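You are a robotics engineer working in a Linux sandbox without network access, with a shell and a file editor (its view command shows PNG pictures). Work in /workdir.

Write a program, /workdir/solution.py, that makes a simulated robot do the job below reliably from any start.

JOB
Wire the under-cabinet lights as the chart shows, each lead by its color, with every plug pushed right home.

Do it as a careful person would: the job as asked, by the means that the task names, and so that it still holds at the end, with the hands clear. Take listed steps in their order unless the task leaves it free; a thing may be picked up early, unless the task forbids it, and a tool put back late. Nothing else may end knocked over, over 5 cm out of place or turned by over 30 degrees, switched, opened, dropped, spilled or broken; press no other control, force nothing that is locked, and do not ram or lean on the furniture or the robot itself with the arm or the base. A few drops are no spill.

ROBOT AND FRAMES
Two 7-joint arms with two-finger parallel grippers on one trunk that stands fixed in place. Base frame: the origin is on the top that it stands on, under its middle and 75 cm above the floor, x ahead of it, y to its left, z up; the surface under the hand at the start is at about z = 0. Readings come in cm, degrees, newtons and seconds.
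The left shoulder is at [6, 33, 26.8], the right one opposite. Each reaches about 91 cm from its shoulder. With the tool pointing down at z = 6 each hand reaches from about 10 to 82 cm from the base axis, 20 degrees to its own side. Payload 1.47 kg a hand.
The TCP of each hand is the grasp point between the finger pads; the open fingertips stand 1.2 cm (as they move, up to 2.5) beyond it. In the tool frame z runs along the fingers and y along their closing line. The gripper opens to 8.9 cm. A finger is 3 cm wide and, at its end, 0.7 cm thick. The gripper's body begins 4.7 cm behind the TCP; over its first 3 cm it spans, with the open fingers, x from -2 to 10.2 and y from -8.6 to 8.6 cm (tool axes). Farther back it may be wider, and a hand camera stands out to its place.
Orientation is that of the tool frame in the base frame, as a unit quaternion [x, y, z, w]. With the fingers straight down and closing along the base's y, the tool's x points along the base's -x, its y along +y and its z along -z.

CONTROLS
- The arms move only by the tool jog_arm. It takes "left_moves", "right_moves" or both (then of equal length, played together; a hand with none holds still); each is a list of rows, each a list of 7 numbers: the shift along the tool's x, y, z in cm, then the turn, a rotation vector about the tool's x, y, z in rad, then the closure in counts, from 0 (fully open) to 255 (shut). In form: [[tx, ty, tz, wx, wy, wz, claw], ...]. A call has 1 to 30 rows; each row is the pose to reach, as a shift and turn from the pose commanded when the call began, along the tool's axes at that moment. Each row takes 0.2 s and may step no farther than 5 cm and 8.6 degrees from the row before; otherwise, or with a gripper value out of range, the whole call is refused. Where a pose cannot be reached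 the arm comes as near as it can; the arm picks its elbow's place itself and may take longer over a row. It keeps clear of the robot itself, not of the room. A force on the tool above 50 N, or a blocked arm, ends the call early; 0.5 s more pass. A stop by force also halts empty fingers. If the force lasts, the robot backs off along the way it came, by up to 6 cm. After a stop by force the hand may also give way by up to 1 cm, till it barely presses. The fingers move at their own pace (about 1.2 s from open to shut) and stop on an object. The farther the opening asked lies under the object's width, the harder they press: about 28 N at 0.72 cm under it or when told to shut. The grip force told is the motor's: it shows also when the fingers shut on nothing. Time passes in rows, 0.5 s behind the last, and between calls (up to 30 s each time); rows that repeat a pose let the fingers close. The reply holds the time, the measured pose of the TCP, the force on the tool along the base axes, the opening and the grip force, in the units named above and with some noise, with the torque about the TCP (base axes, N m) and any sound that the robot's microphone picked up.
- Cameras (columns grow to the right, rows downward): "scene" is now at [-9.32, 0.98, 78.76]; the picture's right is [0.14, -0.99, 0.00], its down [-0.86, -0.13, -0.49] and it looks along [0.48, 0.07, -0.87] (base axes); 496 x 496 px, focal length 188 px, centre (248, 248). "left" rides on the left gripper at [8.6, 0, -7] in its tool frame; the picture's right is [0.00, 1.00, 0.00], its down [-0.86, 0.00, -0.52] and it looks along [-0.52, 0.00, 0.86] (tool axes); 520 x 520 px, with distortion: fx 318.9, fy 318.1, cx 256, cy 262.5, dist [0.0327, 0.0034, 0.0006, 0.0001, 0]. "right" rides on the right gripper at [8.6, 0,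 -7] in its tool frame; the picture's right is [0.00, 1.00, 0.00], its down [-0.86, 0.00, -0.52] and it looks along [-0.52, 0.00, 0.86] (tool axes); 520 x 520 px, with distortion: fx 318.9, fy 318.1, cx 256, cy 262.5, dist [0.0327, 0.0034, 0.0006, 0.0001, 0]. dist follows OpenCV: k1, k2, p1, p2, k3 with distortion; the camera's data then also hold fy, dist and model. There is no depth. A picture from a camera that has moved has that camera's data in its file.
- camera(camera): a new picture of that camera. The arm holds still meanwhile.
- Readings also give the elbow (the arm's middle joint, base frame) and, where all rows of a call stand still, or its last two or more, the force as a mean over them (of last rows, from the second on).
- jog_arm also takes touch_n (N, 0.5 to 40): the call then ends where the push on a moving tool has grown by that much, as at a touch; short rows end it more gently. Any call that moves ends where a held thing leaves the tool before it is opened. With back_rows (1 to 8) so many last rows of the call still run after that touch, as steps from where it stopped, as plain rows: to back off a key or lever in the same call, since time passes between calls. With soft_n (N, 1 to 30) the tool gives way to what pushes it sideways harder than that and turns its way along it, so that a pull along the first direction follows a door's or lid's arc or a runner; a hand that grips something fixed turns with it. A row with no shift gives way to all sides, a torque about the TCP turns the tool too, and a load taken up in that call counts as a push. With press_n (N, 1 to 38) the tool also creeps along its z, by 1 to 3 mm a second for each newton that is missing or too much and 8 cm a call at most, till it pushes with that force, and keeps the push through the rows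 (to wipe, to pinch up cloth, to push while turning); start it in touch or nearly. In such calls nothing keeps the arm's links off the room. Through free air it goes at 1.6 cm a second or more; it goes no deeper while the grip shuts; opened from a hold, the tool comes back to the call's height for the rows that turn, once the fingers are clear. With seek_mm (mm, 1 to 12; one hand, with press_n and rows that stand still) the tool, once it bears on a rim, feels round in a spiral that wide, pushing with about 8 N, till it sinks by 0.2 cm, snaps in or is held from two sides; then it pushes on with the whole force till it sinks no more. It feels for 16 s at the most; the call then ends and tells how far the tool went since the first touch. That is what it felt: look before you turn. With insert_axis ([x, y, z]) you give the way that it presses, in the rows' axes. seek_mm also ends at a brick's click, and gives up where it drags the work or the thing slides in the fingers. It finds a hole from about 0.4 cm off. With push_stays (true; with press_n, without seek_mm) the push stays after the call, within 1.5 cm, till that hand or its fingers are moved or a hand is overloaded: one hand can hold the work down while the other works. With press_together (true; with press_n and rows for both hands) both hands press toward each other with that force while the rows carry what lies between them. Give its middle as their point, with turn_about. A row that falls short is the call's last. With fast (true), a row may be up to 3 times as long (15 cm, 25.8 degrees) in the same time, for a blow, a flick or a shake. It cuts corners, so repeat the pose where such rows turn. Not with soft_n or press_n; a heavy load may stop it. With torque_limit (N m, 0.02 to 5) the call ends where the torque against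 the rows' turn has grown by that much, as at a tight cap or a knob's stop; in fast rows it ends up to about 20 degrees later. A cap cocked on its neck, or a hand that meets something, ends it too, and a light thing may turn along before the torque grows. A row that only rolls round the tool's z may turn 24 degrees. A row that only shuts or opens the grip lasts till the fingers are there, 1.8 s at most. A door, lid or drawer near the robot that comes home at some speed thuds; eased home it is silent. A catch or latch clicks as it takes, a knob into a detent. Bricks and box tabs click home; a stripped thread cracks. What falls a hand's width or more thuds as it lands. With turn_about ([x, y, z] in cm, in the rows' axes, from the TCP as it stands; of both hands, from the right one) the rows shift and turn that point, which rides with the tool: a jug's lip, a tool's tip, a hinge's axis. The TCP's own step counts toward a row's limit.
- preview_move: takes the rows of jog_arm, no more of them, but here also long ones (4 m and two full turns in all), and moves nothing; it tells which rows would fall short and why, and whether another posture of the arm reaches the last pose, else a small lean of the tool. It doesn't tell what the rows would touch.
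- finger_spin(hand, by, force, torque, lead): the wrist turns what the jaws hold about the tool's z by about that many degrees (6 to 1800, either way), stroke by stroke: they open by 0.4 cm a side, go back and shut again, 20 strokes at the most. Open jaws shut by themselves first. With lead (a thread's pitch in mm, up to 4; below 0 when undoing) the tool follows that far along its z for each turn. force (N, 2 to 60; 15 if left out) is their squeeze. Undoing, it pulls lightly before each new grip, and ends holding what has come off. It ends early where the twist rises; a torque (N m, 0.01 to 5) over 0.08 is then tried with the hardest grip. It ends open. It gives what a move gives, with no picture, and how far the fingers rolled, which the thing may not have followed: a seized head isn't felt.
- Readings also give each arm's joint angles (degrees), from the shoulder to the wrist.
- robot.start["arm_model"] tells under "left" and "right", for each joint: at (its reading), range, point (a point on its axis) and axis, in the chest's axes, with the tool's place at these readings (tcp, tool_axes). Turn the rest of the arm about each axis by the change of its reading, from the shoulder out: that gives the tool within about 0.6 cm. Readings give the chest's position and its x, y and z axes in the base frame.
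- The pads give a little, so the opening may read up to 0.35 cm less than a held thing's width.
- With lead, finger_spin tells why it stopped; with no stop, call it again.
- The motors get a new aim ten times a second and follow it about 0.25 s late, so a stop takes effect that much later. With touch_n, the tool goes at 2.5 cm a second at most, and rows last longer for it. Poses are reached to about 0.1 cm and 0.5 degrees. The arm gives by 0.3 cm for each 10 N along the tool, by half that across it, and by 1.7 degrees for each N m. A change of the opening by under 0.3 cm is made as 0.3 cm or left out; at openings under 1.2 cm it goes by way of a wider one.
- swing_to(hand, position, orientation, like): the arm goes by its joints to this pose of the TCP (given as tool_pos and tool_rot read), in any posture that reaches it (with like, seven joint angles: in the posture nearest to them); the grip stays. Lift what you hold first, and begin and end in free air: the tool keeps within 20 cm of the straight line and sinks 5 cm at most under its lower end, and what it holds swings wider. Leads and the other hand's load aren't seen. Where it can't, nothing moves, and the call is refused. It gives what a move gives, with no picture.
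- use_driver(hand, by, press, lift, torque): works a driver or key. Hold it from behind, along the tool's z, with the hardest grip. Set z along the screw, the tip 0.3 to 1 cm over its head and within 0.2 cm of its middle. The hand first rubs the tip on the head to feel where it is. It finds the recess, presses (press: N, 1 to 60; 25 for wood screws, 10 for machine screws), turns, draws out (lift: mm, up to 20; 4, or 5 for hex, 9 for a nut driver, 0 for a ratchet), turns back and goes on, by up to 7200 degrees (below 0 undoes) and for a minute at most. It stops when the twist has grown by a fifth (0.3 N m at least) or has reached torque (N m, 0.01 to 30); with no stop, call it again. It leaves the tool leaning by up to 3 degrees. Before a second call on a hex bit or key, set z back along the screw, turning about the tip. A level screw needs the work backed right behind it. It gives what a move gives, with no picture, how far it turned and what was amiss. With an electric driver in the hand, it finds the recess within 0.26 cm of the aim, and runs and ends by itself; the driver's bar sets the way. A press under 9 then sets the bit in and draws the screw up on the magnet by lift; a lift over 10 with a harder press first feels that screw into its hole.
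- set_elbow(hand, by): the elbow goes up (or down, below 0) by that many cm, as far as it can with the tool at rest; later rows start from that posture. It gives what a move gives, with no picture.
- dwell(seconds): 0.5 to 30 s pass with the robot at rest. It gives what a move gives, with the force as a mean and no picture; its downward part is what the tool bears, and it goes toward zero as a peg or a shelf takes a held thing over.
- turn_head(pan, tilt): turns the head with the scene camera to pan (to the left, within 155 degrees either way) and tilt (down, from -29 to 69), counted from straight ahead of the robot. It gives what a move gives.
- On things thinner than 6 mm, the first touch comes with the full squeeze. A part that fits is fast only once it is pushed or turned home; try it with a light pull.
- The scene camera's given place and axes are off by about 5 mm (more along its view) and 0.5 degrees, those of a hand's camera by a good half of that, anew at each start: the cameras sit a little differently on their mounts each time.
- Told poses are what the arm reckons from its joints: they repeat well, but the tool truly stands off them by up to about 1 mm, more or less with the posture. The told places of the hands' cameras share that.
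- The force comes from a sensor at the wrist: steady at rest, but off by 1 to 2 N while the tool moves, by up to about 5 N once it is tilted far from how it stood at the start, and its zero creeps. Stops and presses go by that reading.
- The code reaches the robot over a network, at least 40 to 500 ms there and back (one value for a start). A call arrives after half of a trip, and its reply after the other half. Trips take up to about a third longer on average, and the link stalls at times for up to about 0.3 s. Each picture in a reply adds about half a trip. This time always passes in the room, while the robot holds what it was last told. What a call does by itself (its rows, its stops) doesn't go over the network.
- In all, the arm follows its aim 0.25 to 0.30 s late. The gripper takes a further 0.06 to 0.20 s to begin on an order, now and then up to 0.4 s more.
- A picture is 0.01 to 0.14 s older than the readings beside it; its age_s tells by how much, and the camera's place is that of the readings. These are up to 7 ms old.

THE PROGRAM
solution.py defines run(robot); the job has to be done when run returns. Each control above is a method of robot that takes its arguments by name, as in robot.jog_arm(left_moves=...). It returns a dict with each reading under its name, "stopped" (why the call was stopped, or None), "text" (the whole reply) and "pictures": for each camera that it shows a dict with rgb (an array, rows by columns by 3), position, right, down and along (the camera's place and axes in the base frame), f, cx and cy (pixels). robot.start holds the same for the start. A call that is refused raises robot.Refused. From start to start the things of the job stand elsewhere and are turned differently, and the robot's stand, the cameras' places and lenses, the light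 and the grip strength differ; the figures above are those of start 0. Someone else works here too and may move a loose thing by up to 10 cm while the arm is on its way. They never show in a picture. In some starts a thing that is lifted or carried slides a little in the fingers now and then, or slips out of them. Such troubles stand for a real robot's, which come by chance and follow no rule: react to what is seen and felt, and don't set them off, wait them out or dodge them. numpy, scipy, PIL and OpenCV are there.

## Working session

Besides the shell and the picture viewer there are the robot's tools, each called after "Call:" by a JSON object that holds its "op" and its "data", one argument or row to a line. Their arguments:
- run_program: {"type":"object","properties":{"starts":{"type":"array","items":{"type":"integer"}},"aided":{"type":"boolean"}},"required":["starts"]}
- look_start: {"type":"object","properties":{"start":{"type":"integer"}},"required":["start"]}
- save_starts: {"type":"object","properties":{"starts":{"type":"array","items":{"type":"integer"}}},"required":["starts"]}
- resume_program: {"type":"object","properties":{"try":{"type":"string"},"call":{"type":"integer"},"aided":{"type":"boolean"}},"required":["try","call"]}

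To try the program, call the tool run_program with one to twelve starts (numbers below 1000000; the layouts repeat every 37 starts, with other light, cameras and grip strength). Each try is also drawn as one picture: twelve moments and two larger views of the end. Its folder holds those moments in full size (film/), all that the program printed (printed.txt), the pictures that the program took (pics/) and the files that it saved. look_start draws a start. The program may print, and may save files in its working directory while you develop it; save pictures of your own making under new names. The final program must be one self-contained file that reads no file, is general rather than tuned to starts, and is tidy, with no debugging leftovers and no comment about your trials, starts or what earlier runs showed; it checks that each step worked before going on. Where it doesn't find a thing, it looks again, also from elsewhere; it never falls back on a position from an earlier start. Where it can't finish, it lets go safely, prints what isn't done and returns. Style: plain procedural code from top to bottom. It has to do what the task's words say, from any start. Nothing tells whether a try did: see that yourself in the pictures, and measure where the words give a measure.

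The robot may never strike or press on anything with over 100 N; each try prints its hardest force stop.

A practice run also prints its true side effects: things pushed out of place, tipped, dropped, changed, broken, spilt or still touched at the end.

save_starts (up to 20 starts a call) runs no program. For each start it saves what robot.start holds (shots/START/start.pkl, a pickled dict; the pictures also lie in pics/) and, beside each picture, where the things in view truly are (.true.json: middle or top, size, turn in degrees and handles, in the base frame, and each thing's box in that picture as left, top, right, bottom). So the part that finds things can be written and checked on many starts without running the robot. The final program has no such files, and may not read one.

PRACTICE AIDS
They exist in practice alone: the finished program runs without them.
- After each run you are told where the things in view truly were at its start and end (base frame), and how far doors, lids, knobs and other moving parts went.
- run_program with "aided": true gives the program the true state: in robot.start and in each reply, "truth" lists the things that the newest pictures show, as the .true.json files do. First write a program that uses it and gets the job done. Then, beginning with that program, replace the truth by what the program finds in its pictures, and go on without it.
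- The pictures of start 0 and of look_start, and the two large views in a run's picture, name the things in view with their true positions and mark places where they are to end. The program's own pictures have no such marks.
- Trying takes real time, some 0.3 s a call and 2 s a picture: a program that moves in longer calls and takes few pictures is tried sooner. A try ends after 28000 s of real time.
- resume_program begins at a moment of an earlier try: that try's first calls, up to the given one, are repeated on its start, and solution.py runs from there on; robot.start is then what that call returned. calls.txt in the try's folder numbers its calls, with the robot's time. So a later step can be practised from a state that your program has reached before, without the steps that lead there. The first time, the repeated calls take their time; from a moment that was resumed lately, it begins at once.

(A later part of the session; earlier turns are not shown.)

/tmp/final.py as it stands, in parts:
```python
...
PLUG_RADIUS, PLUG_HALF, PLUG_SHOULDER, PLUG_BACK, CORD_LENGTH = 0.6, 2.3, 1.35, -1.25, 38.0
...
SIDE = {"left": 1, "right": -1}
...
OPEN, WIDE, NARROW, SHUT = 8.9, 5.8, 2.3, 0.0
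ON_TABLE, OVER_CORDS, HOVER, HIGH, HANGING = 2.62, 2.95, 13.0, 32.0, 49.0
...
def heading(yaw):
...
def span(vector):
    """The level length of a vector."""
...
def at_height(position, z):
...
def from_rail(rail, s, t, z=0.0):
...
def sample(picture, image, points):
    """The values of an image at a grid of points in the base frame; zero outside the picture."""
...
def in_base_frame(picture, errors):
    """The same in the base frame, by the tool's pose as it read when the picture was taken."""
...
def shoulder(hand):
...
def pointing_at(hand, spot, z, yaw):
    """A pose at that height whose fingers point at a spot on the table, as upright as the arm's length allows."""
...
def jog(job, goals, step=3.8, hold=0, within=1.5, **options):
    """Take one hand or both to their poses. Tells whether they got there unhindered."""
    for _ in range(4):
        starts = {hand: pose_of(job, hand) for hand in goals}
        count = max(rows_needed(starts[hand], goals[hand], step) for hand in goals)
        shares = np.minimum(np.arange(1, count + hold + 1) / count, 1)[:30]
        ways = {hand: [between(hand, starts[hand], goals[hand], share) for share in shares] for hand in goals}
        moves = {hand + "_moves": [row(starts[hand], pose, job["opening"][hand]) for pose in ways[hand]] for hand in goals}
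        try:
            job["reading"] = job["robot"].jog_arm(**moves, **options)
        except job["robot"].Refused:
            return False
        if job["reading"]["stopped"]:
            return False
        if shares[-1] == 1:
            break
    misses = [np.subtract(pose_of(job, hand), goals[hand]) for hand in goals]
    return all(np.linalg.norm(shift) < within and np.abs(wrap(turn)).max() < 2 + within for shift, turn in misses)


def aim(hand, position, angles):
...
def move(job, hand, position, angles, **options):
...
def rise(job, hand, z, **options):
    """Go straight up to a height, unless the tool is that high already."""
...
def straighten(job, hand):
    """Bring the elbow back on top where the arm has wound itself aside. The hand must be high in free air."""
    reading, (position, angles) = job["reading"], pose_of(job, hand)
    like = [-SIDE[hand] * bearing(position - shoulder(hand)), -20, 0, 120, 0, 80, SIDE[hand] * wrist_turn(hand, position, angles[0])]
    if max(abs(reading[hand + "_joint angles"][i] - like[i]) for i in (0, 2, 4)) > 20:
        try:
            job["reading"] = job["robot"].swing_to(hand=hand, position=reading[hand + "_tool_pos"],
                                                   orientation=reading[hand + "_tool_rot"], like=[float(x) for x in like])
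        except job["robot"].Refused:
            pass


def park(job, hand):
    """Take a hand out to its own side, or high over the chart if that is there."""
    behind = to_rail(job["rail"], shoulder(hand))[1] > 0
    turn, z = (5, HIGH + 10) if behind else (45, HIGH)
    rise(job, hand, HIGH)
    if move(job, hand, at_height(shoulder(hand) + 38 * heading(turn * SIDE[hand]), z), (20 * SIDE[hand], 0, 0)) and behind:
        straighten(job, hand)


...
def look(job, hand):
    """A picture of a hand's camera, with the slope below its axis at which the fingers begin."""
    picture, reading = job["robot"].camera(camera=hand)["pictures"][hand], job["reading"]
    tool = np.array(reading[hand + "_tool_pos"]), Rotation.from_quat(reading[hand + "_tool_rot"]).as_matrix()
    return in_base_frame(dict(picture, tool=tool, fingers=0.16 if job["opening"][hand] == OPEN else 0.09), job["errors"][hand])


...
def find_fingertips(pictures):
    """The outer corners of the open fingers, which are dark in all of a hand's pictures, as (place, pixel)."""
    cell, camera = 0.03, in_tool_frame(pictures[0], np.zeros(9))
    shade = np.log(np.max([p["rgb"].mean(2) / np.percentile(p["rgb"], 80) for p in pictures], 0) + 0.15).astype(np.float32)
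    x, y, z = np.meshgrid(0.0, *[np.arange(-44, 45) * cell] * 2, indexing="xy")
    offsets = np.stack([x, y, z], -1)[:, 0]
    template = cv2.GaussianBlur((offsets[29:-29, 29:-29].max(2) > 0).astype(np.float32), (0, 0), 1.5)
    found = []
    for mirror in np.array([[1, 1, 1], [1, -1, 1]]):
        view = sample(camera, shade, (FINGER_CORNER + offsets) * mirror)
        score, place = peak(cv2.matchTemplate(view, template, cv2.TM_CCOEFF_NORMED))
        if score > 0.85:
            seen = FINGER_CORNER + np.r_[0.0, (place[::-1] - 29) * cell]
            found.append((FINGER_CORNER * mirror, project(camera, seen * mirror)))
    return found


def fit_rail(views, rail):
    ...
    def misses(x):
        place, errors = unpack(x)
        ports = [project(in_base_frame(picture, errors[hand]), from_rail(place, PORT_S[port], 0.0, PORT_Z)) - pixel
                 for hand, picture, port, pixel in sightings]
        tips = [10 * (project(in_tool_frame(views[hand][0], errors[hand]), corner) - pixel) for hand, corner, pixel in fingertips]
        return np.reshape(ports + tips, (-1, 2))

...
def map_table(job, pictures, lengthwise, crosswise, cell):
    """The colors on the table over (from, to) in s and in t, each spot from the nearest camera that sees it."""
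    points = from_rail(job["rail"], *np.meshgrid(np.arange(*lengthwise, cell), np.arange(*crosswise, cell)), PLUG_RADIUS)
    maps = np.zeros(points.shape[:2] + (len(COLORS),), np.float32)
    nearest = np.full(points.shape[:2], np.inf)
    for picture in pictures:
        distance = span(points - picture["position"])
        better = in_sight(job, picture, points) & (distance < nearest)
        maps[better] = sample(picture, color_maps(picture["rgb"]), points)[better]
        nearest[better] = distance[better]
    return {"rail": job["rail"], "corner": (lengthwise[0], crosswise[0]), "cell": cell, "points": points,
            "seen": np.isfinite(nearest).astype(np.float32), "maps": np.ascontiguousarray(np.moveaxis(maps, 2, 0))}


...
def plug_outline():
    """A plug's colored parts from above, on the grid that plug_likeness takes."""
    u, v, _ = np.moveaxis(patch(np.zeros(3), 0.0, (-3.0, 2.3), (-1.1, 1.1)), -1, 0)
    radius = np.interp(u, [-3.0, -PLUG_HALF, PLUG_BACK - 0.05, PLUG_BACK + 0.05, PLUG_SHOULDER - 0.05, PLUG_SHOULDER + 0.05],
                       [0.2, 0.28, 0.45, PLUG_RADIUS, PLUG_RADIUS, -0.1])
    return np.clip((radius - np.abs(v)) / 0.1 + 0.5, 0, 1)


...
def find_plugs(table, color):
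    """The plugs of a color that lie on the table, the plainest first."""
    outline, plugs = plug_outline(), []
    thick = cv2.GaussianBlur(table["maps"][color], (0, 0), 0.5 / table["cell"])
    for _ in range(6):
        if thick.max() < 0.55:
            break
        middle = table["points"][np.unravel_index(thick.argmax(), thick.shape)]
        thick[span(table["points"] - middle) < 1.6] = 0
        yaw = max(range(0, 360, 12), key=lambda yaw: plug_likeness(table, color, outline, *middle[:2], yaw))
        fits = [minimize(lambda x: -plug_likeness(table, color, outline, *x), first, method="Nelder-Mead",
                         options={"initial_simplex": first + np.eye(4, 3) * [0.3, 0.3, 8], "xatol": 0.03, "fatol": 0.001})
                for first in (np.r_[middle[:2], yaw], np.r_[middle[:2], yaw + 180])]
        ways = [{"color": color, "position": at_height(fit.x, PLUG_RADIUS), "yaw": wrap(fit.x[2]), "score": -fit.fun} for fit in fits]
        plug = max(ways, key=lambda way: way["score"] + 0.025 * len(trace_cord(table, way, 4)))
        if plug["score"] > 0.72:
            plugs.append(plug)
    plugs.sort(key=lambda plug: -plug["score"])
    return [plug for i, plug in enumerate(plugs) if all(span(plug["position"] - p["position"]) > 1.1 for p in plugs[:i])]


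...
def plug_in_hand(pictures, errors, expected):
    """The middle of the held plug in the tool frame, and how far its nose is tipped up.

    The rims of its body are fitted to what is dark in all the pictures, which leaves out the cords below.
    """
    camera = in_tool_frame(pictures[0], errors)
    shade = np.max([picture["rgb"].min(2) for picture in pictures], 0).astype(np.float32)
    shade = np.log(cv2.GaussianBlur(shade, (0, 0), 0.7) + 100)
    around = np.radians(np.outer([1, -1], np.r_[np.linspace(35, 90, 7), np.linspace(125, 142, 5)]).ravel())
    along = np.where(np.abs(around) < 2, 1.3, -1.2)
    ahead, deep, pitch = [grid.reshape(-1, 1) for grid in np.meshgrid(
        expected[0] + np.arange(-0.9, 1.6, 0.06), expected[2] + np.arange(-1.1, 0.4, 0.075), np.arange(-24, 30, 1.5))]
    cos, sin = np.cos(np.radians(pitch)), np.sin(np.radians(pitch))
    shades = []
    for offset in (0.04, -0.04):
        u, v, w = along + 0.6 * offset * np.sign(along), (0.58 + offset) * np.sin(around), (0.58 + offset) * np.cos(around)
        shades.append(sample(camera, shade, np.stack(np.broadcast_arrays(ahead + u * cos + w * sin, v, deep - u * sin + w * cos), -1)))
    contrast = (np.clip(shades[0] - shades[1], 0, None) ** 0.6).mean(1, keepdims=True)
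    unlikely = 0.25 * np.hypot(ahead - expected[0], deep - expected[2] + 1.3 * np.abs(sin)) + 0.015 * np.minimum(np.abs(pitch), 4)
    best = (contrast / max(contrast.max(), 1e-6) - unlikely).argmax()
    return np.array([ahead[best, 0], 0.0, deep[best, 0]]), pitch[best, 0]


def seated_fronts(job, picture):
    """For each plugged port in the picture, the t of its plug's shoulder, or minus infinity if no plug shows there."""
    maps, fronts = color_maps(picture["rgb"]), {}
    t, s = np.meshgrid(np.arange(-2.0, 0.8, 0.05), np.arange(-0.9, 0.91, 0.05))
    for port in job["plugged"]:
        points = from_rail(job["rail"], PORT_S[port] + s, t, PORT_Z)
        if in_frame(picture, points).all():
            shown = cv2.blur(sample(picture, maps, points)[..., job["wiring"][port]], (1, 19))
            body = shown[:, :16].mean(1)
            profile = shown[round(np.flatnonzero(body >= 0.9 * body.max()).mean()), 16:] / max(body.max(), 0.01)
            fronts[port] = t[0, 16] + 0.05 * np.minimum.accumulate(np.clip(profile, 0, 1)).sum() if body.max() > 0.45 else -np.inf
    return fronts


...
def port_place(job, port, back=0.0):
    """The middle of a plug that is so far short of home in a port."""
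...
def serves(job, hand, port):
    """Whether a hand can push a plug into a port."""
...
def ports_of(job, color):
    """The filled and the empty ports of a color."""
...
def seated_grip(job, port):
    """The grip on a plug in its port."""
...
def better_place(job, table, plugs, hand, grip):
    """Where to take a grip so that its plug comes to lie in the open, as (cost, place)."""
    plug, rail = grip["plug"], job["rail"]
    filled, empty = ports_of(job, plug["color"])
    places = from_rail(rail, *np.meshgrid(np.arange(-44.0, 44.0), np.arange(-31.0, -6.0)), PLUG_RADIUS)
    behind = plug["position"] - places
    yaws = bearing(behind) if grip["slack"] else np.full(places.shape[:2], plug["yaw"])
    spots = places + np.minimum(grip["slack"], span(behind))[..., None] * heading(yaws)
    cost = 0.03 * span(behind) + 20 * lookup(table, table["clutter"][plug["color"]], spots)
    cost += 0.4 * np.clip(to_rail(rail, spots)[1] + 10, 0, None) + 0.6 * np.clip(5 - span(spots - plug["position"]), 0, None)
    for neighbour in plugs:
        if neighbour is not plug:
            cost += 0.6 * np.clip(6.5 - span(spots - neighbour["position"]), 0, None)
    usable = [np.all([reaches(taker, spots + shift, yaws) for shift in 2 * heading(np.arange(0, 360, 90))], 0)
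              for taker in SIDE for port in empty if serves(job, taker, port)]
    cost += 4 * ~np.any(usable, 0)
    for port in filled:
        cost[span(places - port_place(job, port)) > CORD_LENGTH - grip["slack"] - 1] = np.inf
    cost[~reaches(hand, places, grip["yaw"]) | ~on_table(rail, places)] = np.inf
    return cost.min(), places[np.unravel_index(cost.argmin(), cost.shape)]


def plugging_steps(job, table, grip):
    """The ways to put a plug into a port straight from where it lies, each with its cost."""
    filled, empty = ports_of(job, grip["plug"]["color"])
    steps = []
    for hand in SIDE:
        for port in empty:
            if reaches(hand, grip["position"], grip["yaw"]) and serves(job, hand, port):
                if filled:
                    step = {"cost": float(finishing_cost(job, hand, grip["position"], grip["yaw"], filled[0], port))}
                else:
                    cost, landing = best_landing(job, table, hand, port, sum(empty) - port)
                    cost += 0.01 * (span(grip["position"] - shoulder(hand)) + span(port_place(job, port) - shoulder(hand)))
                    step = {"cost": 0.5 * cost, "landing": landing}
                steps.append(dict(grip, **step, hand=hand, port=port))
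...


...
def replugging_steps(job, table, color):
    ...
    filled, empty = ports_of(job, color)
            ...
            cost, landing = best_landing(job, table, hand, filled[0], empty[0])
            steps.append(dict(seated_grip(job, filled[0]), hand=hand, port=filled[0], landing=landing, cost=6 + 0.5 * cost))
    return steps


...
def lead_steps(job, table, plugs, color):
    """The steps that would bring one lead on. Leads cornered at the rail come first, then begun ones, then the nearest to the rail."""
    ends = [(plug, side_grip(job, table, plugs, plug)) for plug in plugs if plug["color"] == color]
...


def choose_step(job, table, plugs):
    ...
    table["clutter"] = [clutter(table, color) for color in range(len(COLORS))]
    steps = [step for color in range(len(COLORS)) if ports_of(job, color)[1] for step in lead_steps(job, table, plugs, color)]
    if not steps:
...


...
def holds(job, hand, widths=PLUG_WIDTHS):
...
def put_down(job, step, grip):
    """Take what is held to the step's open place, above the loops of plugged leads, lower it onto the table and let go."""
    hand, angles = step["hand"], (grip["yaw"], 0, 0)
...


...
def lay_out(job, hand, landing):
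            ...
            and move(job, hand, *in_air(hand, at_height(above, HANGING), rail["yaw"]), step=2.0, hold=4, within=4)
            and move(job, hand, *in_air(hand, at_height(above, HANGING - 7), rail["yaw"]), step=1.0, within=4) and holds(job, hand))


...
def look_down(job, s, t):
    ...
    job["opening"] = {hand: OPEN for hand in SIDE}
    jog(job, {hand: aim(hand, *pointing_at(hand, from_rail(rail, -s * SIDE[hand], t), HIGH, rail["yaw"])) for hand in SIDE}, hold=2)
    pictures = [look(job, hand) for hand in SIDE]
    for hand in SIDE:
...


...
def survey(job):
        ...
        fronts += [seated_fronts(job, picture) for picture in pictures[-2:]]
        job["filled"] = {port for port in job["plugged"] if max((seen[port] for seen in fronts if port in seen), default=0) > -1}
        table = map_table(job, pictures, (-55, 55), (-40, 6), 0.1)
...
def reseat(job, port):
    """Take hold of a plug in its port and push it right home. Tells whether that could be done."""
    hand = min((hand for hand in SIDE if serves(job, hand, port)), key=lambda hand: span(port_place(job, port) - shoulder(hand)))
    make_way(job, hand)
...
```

```bash
cd /workdir && cat > /tmp/wrap.py <<'E'
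def sub(path,a,b):
    s=open(path).read(); assert s.count(a)==1,(path,a,s.count(a)); open(path,'w').write(s.replace(a,b))
def brk(path,head,tail,indent):
    sub(path,head+' '+tail,head+'\n'+' '*indent+tail)
p='src/20_motion.py'
brk(p,'for pose in ways[hand]]','for hand in goals}',17)
brk(p,'-20, 0, 120, 0, 80,','SIDE[hand] * wrist_turn',12)
sub(p,'''job["robot"].swing_to(hand=hand, position=reading[hand + "_tool_pos"],
                                                   orientation=reading[hand + "_tool_rot"], like=[float(x) for x in like])''',
'''job["robot"].swing_to(hand=hand, like=[float(x) for x in like],
                                                   position=reading[hand + "_tool_pos"],
                                                   orientation=reading[hand + "_tool_rot"])''')
sub(p,'''    rise(job, hand, HIGH)
    if move(job, hand, at_height(shoulder(hand) + 38 * heading(turn * SIDE[hand]), z), (20 * SIDE[hand], 0, 0)) and behind:''',
'''    place = at_height(shoulder(hand) + 38 * heading(turn * SIDE[hand]), z)
    rise(job, hand, HIGH)
    if move(job, hand, place, (20 * SIDE[hand], 0, 0)) and behind:''')
sub(p,'''    return in_base_frame(dict(picture, tool=tool, fingers=0.16 if job["opening"][hand] == OPEN else 0.09), job["errors"][hand])''',
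'''    fingers = 0.16 if job["opening"][hand] == OPEN else 0.09
    return in_base_frame(dict(picture, tool=tool, fingers=fingers), job["errors"][hand])''')
p='src/35_ports.py'
sub(p,'''    shade = np.log(np.max([p["rgb"].mean(2) / np.percentile(p["rgb"], 80) for p in pictures], 0) + 0.15).astype(np.float32)''',
'''    brightest = np.max([p["rgb"].mean(2) / np.percentile(p["rgb"], 80) for p in pictures], 0)
    shade = np.log(brightest + 0.15).astype(np.float32)''')
brk(p,'errors[hand]), corner) - pixel)','for hand, corner, pixel in fingertips]',16)
s=open('src/30_rail.py').read(); open('src/30_rail.py','w').write('\n'+'\n'+s.strip('\n')+'\n')
p='src/50_table.py'
sub(p,'''    points = from_rail(job["rail"], *np.meshgrid(np.arange(*lengthwise, cell), np.arange(*crosswise, cell)), PLUG_RADIUS)''',
'''    s, t = np.meshgrid(np.arange(*lengthwise, cell), np.arange(*crosswise, cell))
    points = from_rail(job["rail"], s, t, PLUG_RADIUS)''')
sub(p,'''    radius = np.interp(u, [-3.0, -PLUG_HALF, PLUG_BACK - 0.05, PLUG_BACK + 0.05, PLUG_SHOULDER - 0.05, PLUG_SHOULDER + 0.05],
                       [0.2, 0.28, 0.45, PLUG_RADIUS, PLUG_RADIUS, -0.1])''',
'''    stations = [-3.0, -PLUG_HALF, PLUG_BACK - 0.05, PLUG_BACK + 0.05, PLUG_SHOULDER - 0.05, PLUG_SHOULDER + 0.05]
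    radius = np.interp(u, stations, [0.2, 0.28, 0.45, PLUG_RADIUS, PLUG_RADIUS, -0.1])''')
brk(p,'np.eye(4, 3) * [0.3, 0.3, 8],','"xatol"',34)
brk(p,'"score": -fit.fun}','for fit in fits]',16)
brk(p,'for i, plug in enumerate(plugs)','if all(span',12)
sub(p,'''        u, v, w = along + 0.6 * offset * np.sign(along), (0.58 + offset) * np.sin(around), (0.58 + offset) * np.cos(around)
        shades.append(sample(camera, shade, np.stack(np.broadcast_arrays(ahead + u * cos + w * sin, v, deep - u * sin + w * cos), -1)))''',
'''        u = along + 0.6 * offset * np.sign(along)
        v, w = (0.58 + offset) * np.sin(around), (0.58 + offset) * np.cos(around)
        rims = np.stack(np.broadcast_arrays(ahead + u * cos + w * sin, v, deep - u * sin + w * cos), -1)
        shades.append(sample(camera, shade, rims))''')
sub(p,'''1.3 * np.abs(sin)) + 0.015 * np.minimum(np.abs(pitch), 4)''','''1.3 * np.abs(sin))
    unlikely += 0.015 * np.minimum(np.abs(pitch), 4)''')
sub(p,'''            fronts[port] = t[0, 16] + 0.05 * np.minimum.accumulate(np.clip(profile, 0, 1)).sum() if body.max() > 0.45 else -np.inf''',
'''            front = t[0, 16] + 0.05 * np.minimum.accumulate(np.clip(profile, 0, 1)).sum()
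            fronts[port] = front if body.max() > 0.45 else -np.inf''')
p='src/60_plan.py'
sub(p,'''[1] + 10, 0, None) + 0.6 * np.clip(5''','''[1] + 10, 0, None)
    cost += 0.6 * np.clip(5''')
sub(p,'''                    cost += 0.01 * (span(grip["position"] - shoulder(hand)) + span(port_place(job, port) - shoulder(hand)))
                    step = {"cost": 0.5 * cost, "landing": landing}''',
'''                    stretch = span(grip["position"] - shoulder(hand)) + span(port_place(job, port) - shoulder(hand))
                    step = {"cost": 0.5 * (cost + 0.01 * stretch), "landing": landing}''')
sub(p,'''            steps.append(dict(seated_grip(job, filled[0]), hand=hand, port=filled[0], landing=landing, cost=6 + 0.5 * cost))''',
'''            grip = seated_grip(job, filled[0])
            steps.append(dict(grip, hand=hand, port=filled[0], landing=landing, cost=6 + 0.5 * cost))''')
sub(p,'''"""The steps that would bring one lead on. Leads cornered at the rail come first, then begun ones, then the nearest to the rail."""''',
'''"""The steps that would bring one lead on, each with its cost.

    Leads that are cornered at the rail come first, then begun ones, then those nearest to the rail.
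    """''')
brk(p,'if ports_of(job, color)[1]','for step in lead_steps',13)
p='src/70_act.py'
sub(p,'''"""Take what is held to the step's open place, above the loops of plugged leads, lower it onto the table and let go."""''',
'''"""Carry what is held over the plugged leads to the step's open place, lower it onto the table and let go."""''')
brk(p,'step=1.0, within=4)','and holds(job, hand))',12)
p='src/80_main.py'
sub(p,'''    jog(job, {hand: aim(hand, *pointing_at(hand, from_rail(rail, -s * SIDE[hand], t), HIGH, rail["yaw"])) for hand in SIDE}, hold=2)''',
'''    jog(job, {hand: aim(hand, *pointing_at(hand, from_rail(rail, -s * SIDE[hand], t), HIGH, rail["yaw"]))
              for hand in SIDE}, hold=2)''')
brk(p,'job["filled"] = {port for port in job["plugged"]','if max((seen',25)
sub(p,'''    hand = min((hand for hand in SIDE if serves(job, hand, port)), key=lambda hand: span(port_place(job, port) - shoulder(hand)))''',
'''    able = [hand for hand in SIDE if serves(job, hand, port)]
    hand = min(able, key=lambda hand: span(port_place(job, port) - shoulder(hand)))''')
E
python /tmp/wrap.py && cat src/*.py > /tmp/final2.py && awk 'length>120' /tmp/final2.py; python - <<'E'
import ast,re,difflib
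a=ast.unparse(ast.parse(open('/tmp/final.py').read())).split('\n'); src=open('/tmp/final2.py').read(); b=ast.unparse(ast.parse(src)).split('\n')
for l in difflib.unified_diff(a,b,lineterm='',n=0):
    if not l.startswith('@@'): print(l[:190])
print(re.findall(r'\n\n\n\n',src), re.findall(r'[^\n]\n\n?(?:def |# -----)',src).__len__(), [src[m.start()-30:m.end()+20] for m in re.finditer(r'[^\n]\n\n?# -----',src)])
print([l for l in src.split('\n') if l!=l.rstrip()])
E
grep -n '#' /tmp/final2.py; grep -nE 'truth|open\(|pickle|start [0-9]|debug|print' /tmp/final2.py
```

```text
--- 
+++ 
-            job['reading'] = job['robot'].swing_to(hand=hand, position=reading[hand + '_tool_pos'], orientation=reading[hand + '_tool_rot'], like=[float(x) for x in like])
+            job['reading'] = job['robot'].swing_to(hand=hand, like=[float(x) for x in like], position=reading[hand + '_tool_pos'], orientation=reading[hand + '_tool_rot'])
+    place = at_height(shoulder(hand) + 38 * heading(turn * SIDE[hand]), z)
-    if move(job, hand, at_height(shoulder(hand) + 38 * heading(turn * SIDE[hand]), z), (20 * SIDE[hand], 0, 0)) and behind:
+    if move(job, hand, place, (20 * SIDE[hand], 0, 0)) and behind:
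-    return in_base_frame(dict(picture, tool=tool, fingers=0.16 if job['opening'][hand] == OPEN else 0.09), job['errors'][hand])
+    fingers = 0.16 if job['opening'][hand] == OPEN else 0.09
+    return in_base_frame(dict(picture, tool=tool, fingers=fingers), job['errors'][hand])
-    shade = np.log(np.max([p['rgb'].mean(2) / np.percentile(p['rgb'], 80) for p in pictures], 0) + 0.15).astype(np.float32)
+    brightest = np.max([p['rgb'].mean(2) / np.percentile(p['rgb'], 80) for p in pictures], 0)
+    shade = np.log(brightest + 0.15).astype(np.float32)
-    points = from_rail(job['rail'], *np.meshgrid(np.arange(*lengthwise, cell), np.arange(*crosswise, cell)), PLUG_RADIUS)
+    s, t = np.meshgrid(np.arange(*lengthwise, cell), np.arange(*crosswise, cell))
+    points = from_rail(job['rail'], s, t, PLUG_RADIUS)
-    radius = np.interp(u, [-3.0, -PLUG_HALF, PLUG_BACK - 0.05, PLUG_BACK + 0.05, PLUG_SHOULDER - 0.05, PLUG_SHOULDER + 0.05], [0.2, 0.28, 0.45, PLUG_RADIUS, PLUG_RADIUS, -0.1])
+    stations = [-3.0, -PLUG_HALF, PLUG_BACK - 0.05, PLUG_BACK + 0.05, PLUG_SHOULDER - 0.05, PLUG_SHOULDER + 0.05]
+    radius = np.interp(u, stations, [0.2, 0.28, 0.45, PLUG_RADIUS, PLUG_RADIUS, -0.1])
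-        u, v, w = (along + 0.6 * offset * np.sign(along), (0.58 + offset) * np.sin(around), (0.58 + offset) * np.cos(around))
-        shades.append(sample(camera, shade, np.stack(np.broadcast_arrays(ahead + u * cos + w * sin, v, deep - u * sin + w * cos), -1)))
+        u = along + 0.6 * offset * np.sign(along)
+        v, w = ((0.58 + offset) * np.sin(around), (0.58 + offset) * np.cos(around))
+        rims = np.stack(np.broadcast_arrays(ahead + u * cos + w * sin, v, deep - u * sin + w * cos), -1)
+        shades.append(sample(camera, shade, rims))
-    unlikely = 0.25 * np.hypot(ahead - expected[0], deep - expected[2] + 1.3 * np.abs(sin)) + 0.015 * np.minimum(np.abs(pitch), 4)
+    unlikely = 0.25 * np.hypot(ahead - expected[0], deep - expected[2] + 1.3 * np.abs(sin))
+    unlikely += 0.015 * np.minimum(np.abs(pitch), 4)
-            fronts[port] = t[0, 16] + 0.05 * np.minimum.accumulate(np.clip(profile, 0, 1)).sum() if body.max() > 0.45 else -np.inf
+            front = t[0, 16] + 0.05 * np.minimum.accumulate(np.clip(profile, 0, 1)).sum()
+            fronts[port] = front if body.max() > 0.45 else -np.inf
-    cost += 0.4 * np.clip(to_rail(rail, spots)[1] + 10, 0, None) + 0.6 * np.clip(5 - span(spots - plug['position']), 0, None)
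+    cost += 0.4 * np.clip(to_rail(rail, spots)[1] + 10, 0, None)
+    cost += 0.6 * np.clip(5 - span(spots - plug['position']), 0, None)
-                    cost += 0.01 * (span(grip['position'] - shoulder(hand)) + span(port_place(job, port) - shoulder(hand)))
-                    step = {'cost': 0.5 * cost, 'landing': landing}
+                    stretch = span(grip['position'] - shoulder(hand)) + span(port_place(job, port) - shoulder(hand))
+                    step = {'cost': 0.5 * (cost + 0.01 * stretch), 'landing': landing}
-            steps.append(dict(seated_grip(job, filled[0]), hand=hand, port=filled[0], landing=landing, cost=6 + 0.5 * cost))
+            grip = seated_grip(job, filled[0])
+            steps.append(dict(grip, hand=hand, port=filled[0], landing=landing, cost=6 + 0.5 * cost))
-    """The steps that would bring one lead on. Leads cornered at the rail come first, then begun ones, then the nearest to the rail."""
+    """The steps that would bring one lead on, each with its cost.
+
+    Leads that are cornered at the rail come first, then begun ones, then those nearest to the rail.
+    """
-    """Take what is held to the step's open place, above the loops of plugged leads, lower it onto the table and let go."""
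+    """Carry what is held over the plugged leads to the step's open place, lower it onto the table and let go."""
-    hand = min((hand for hand in SIDE if serves(job, hand, port)), key=lambda hand: span(port_place(job, port) - shoulder(hand)))
+    able = [hand for hand in SIDE if serves(job, hand, port)]
+    hand = min(able, key=lambda hand: span(port_place(job, port) - shoulder(hand)))
[] 10 []
[]
14:# The rail: its ports from left to right, and its devices (from s, to s, depth, grey level).
22:# The leads: their colors, how these show against white, and a plug's measures from its middle.
27:# The hands: openings, heights of the TCP, and how far behind its middle a plug is gripped.
38:# In the tool frame: the hand camera with its right, down and along, and the outer corner of an open finger.
44:# ---------------------------------------------------------------- geometry
127:# ---------------------------------------------------------------- moving
299:# ---------------------------------------------------------------- the rail
413:# ---------------------------------------------------------------- colors
452:# ---------------------------------------------------------------- the leads on the table
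579:# ---------------------------------------------------------------- a plug in the hand or in its port
622:# ---------------------------------------------------------------- grips
715:# ---------------------------------------------------------------- choosing the next step
856:# ---------------------------------------------------------------- handling a plug
1031:# ---------------------------------------------------------------- the job
1175:        print("Not done: the rail with the ports was not found, so no lead is plugged in.")
1179:        print("Not done: the chart could not be read, so no lead is plugged in.")
1185:        print(f"Not done: the {COLORS[job['wiring'][port]]} lead is not home in {PORT_NAMES[port]}.")
1187:        print("All twelve plugs are home as the chart shows.")
```

```bash
cd /workdir && cat src/*.py > solution.py && python -c "import solution" && md5sum solution.py && python - <<'E'
import random
random.seed()
lay=list(range(37)); random.shuffle(lay)
st=[l+37*random.randrange(30,27000) for l in lay]
for i in range(0,37,12): print(st[i:i+12],[s%37 for s in st[i:i+12]])
E
```

```text
200a0976656b406d9f5be676d31a9909  solution.py
[416215, 792595, 62872, 251668, 946446, 958955, 677795, 393335, 725621, 924815, 628160, 587827] [2, 18, 9, 31, 23, 26, 29, 25, 14, 0, 11, 8]
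[756012, 347362, 561379, 474239, 385573, 928999, 702302, 940781, 229173, 768022, 372335, 911956] [28, 6, 15, 10, 33, 3, 5, 19, 32, 13, 4, 17]
[607524, 997073, 478852, 810956, 197489, 408228, 562948, 289265, 258013, 86226, 518334, 260134] [21, 34, 35, 27, 20, 7, 30, 36, 12, 16, 1, 24]
[759151] [22]
```

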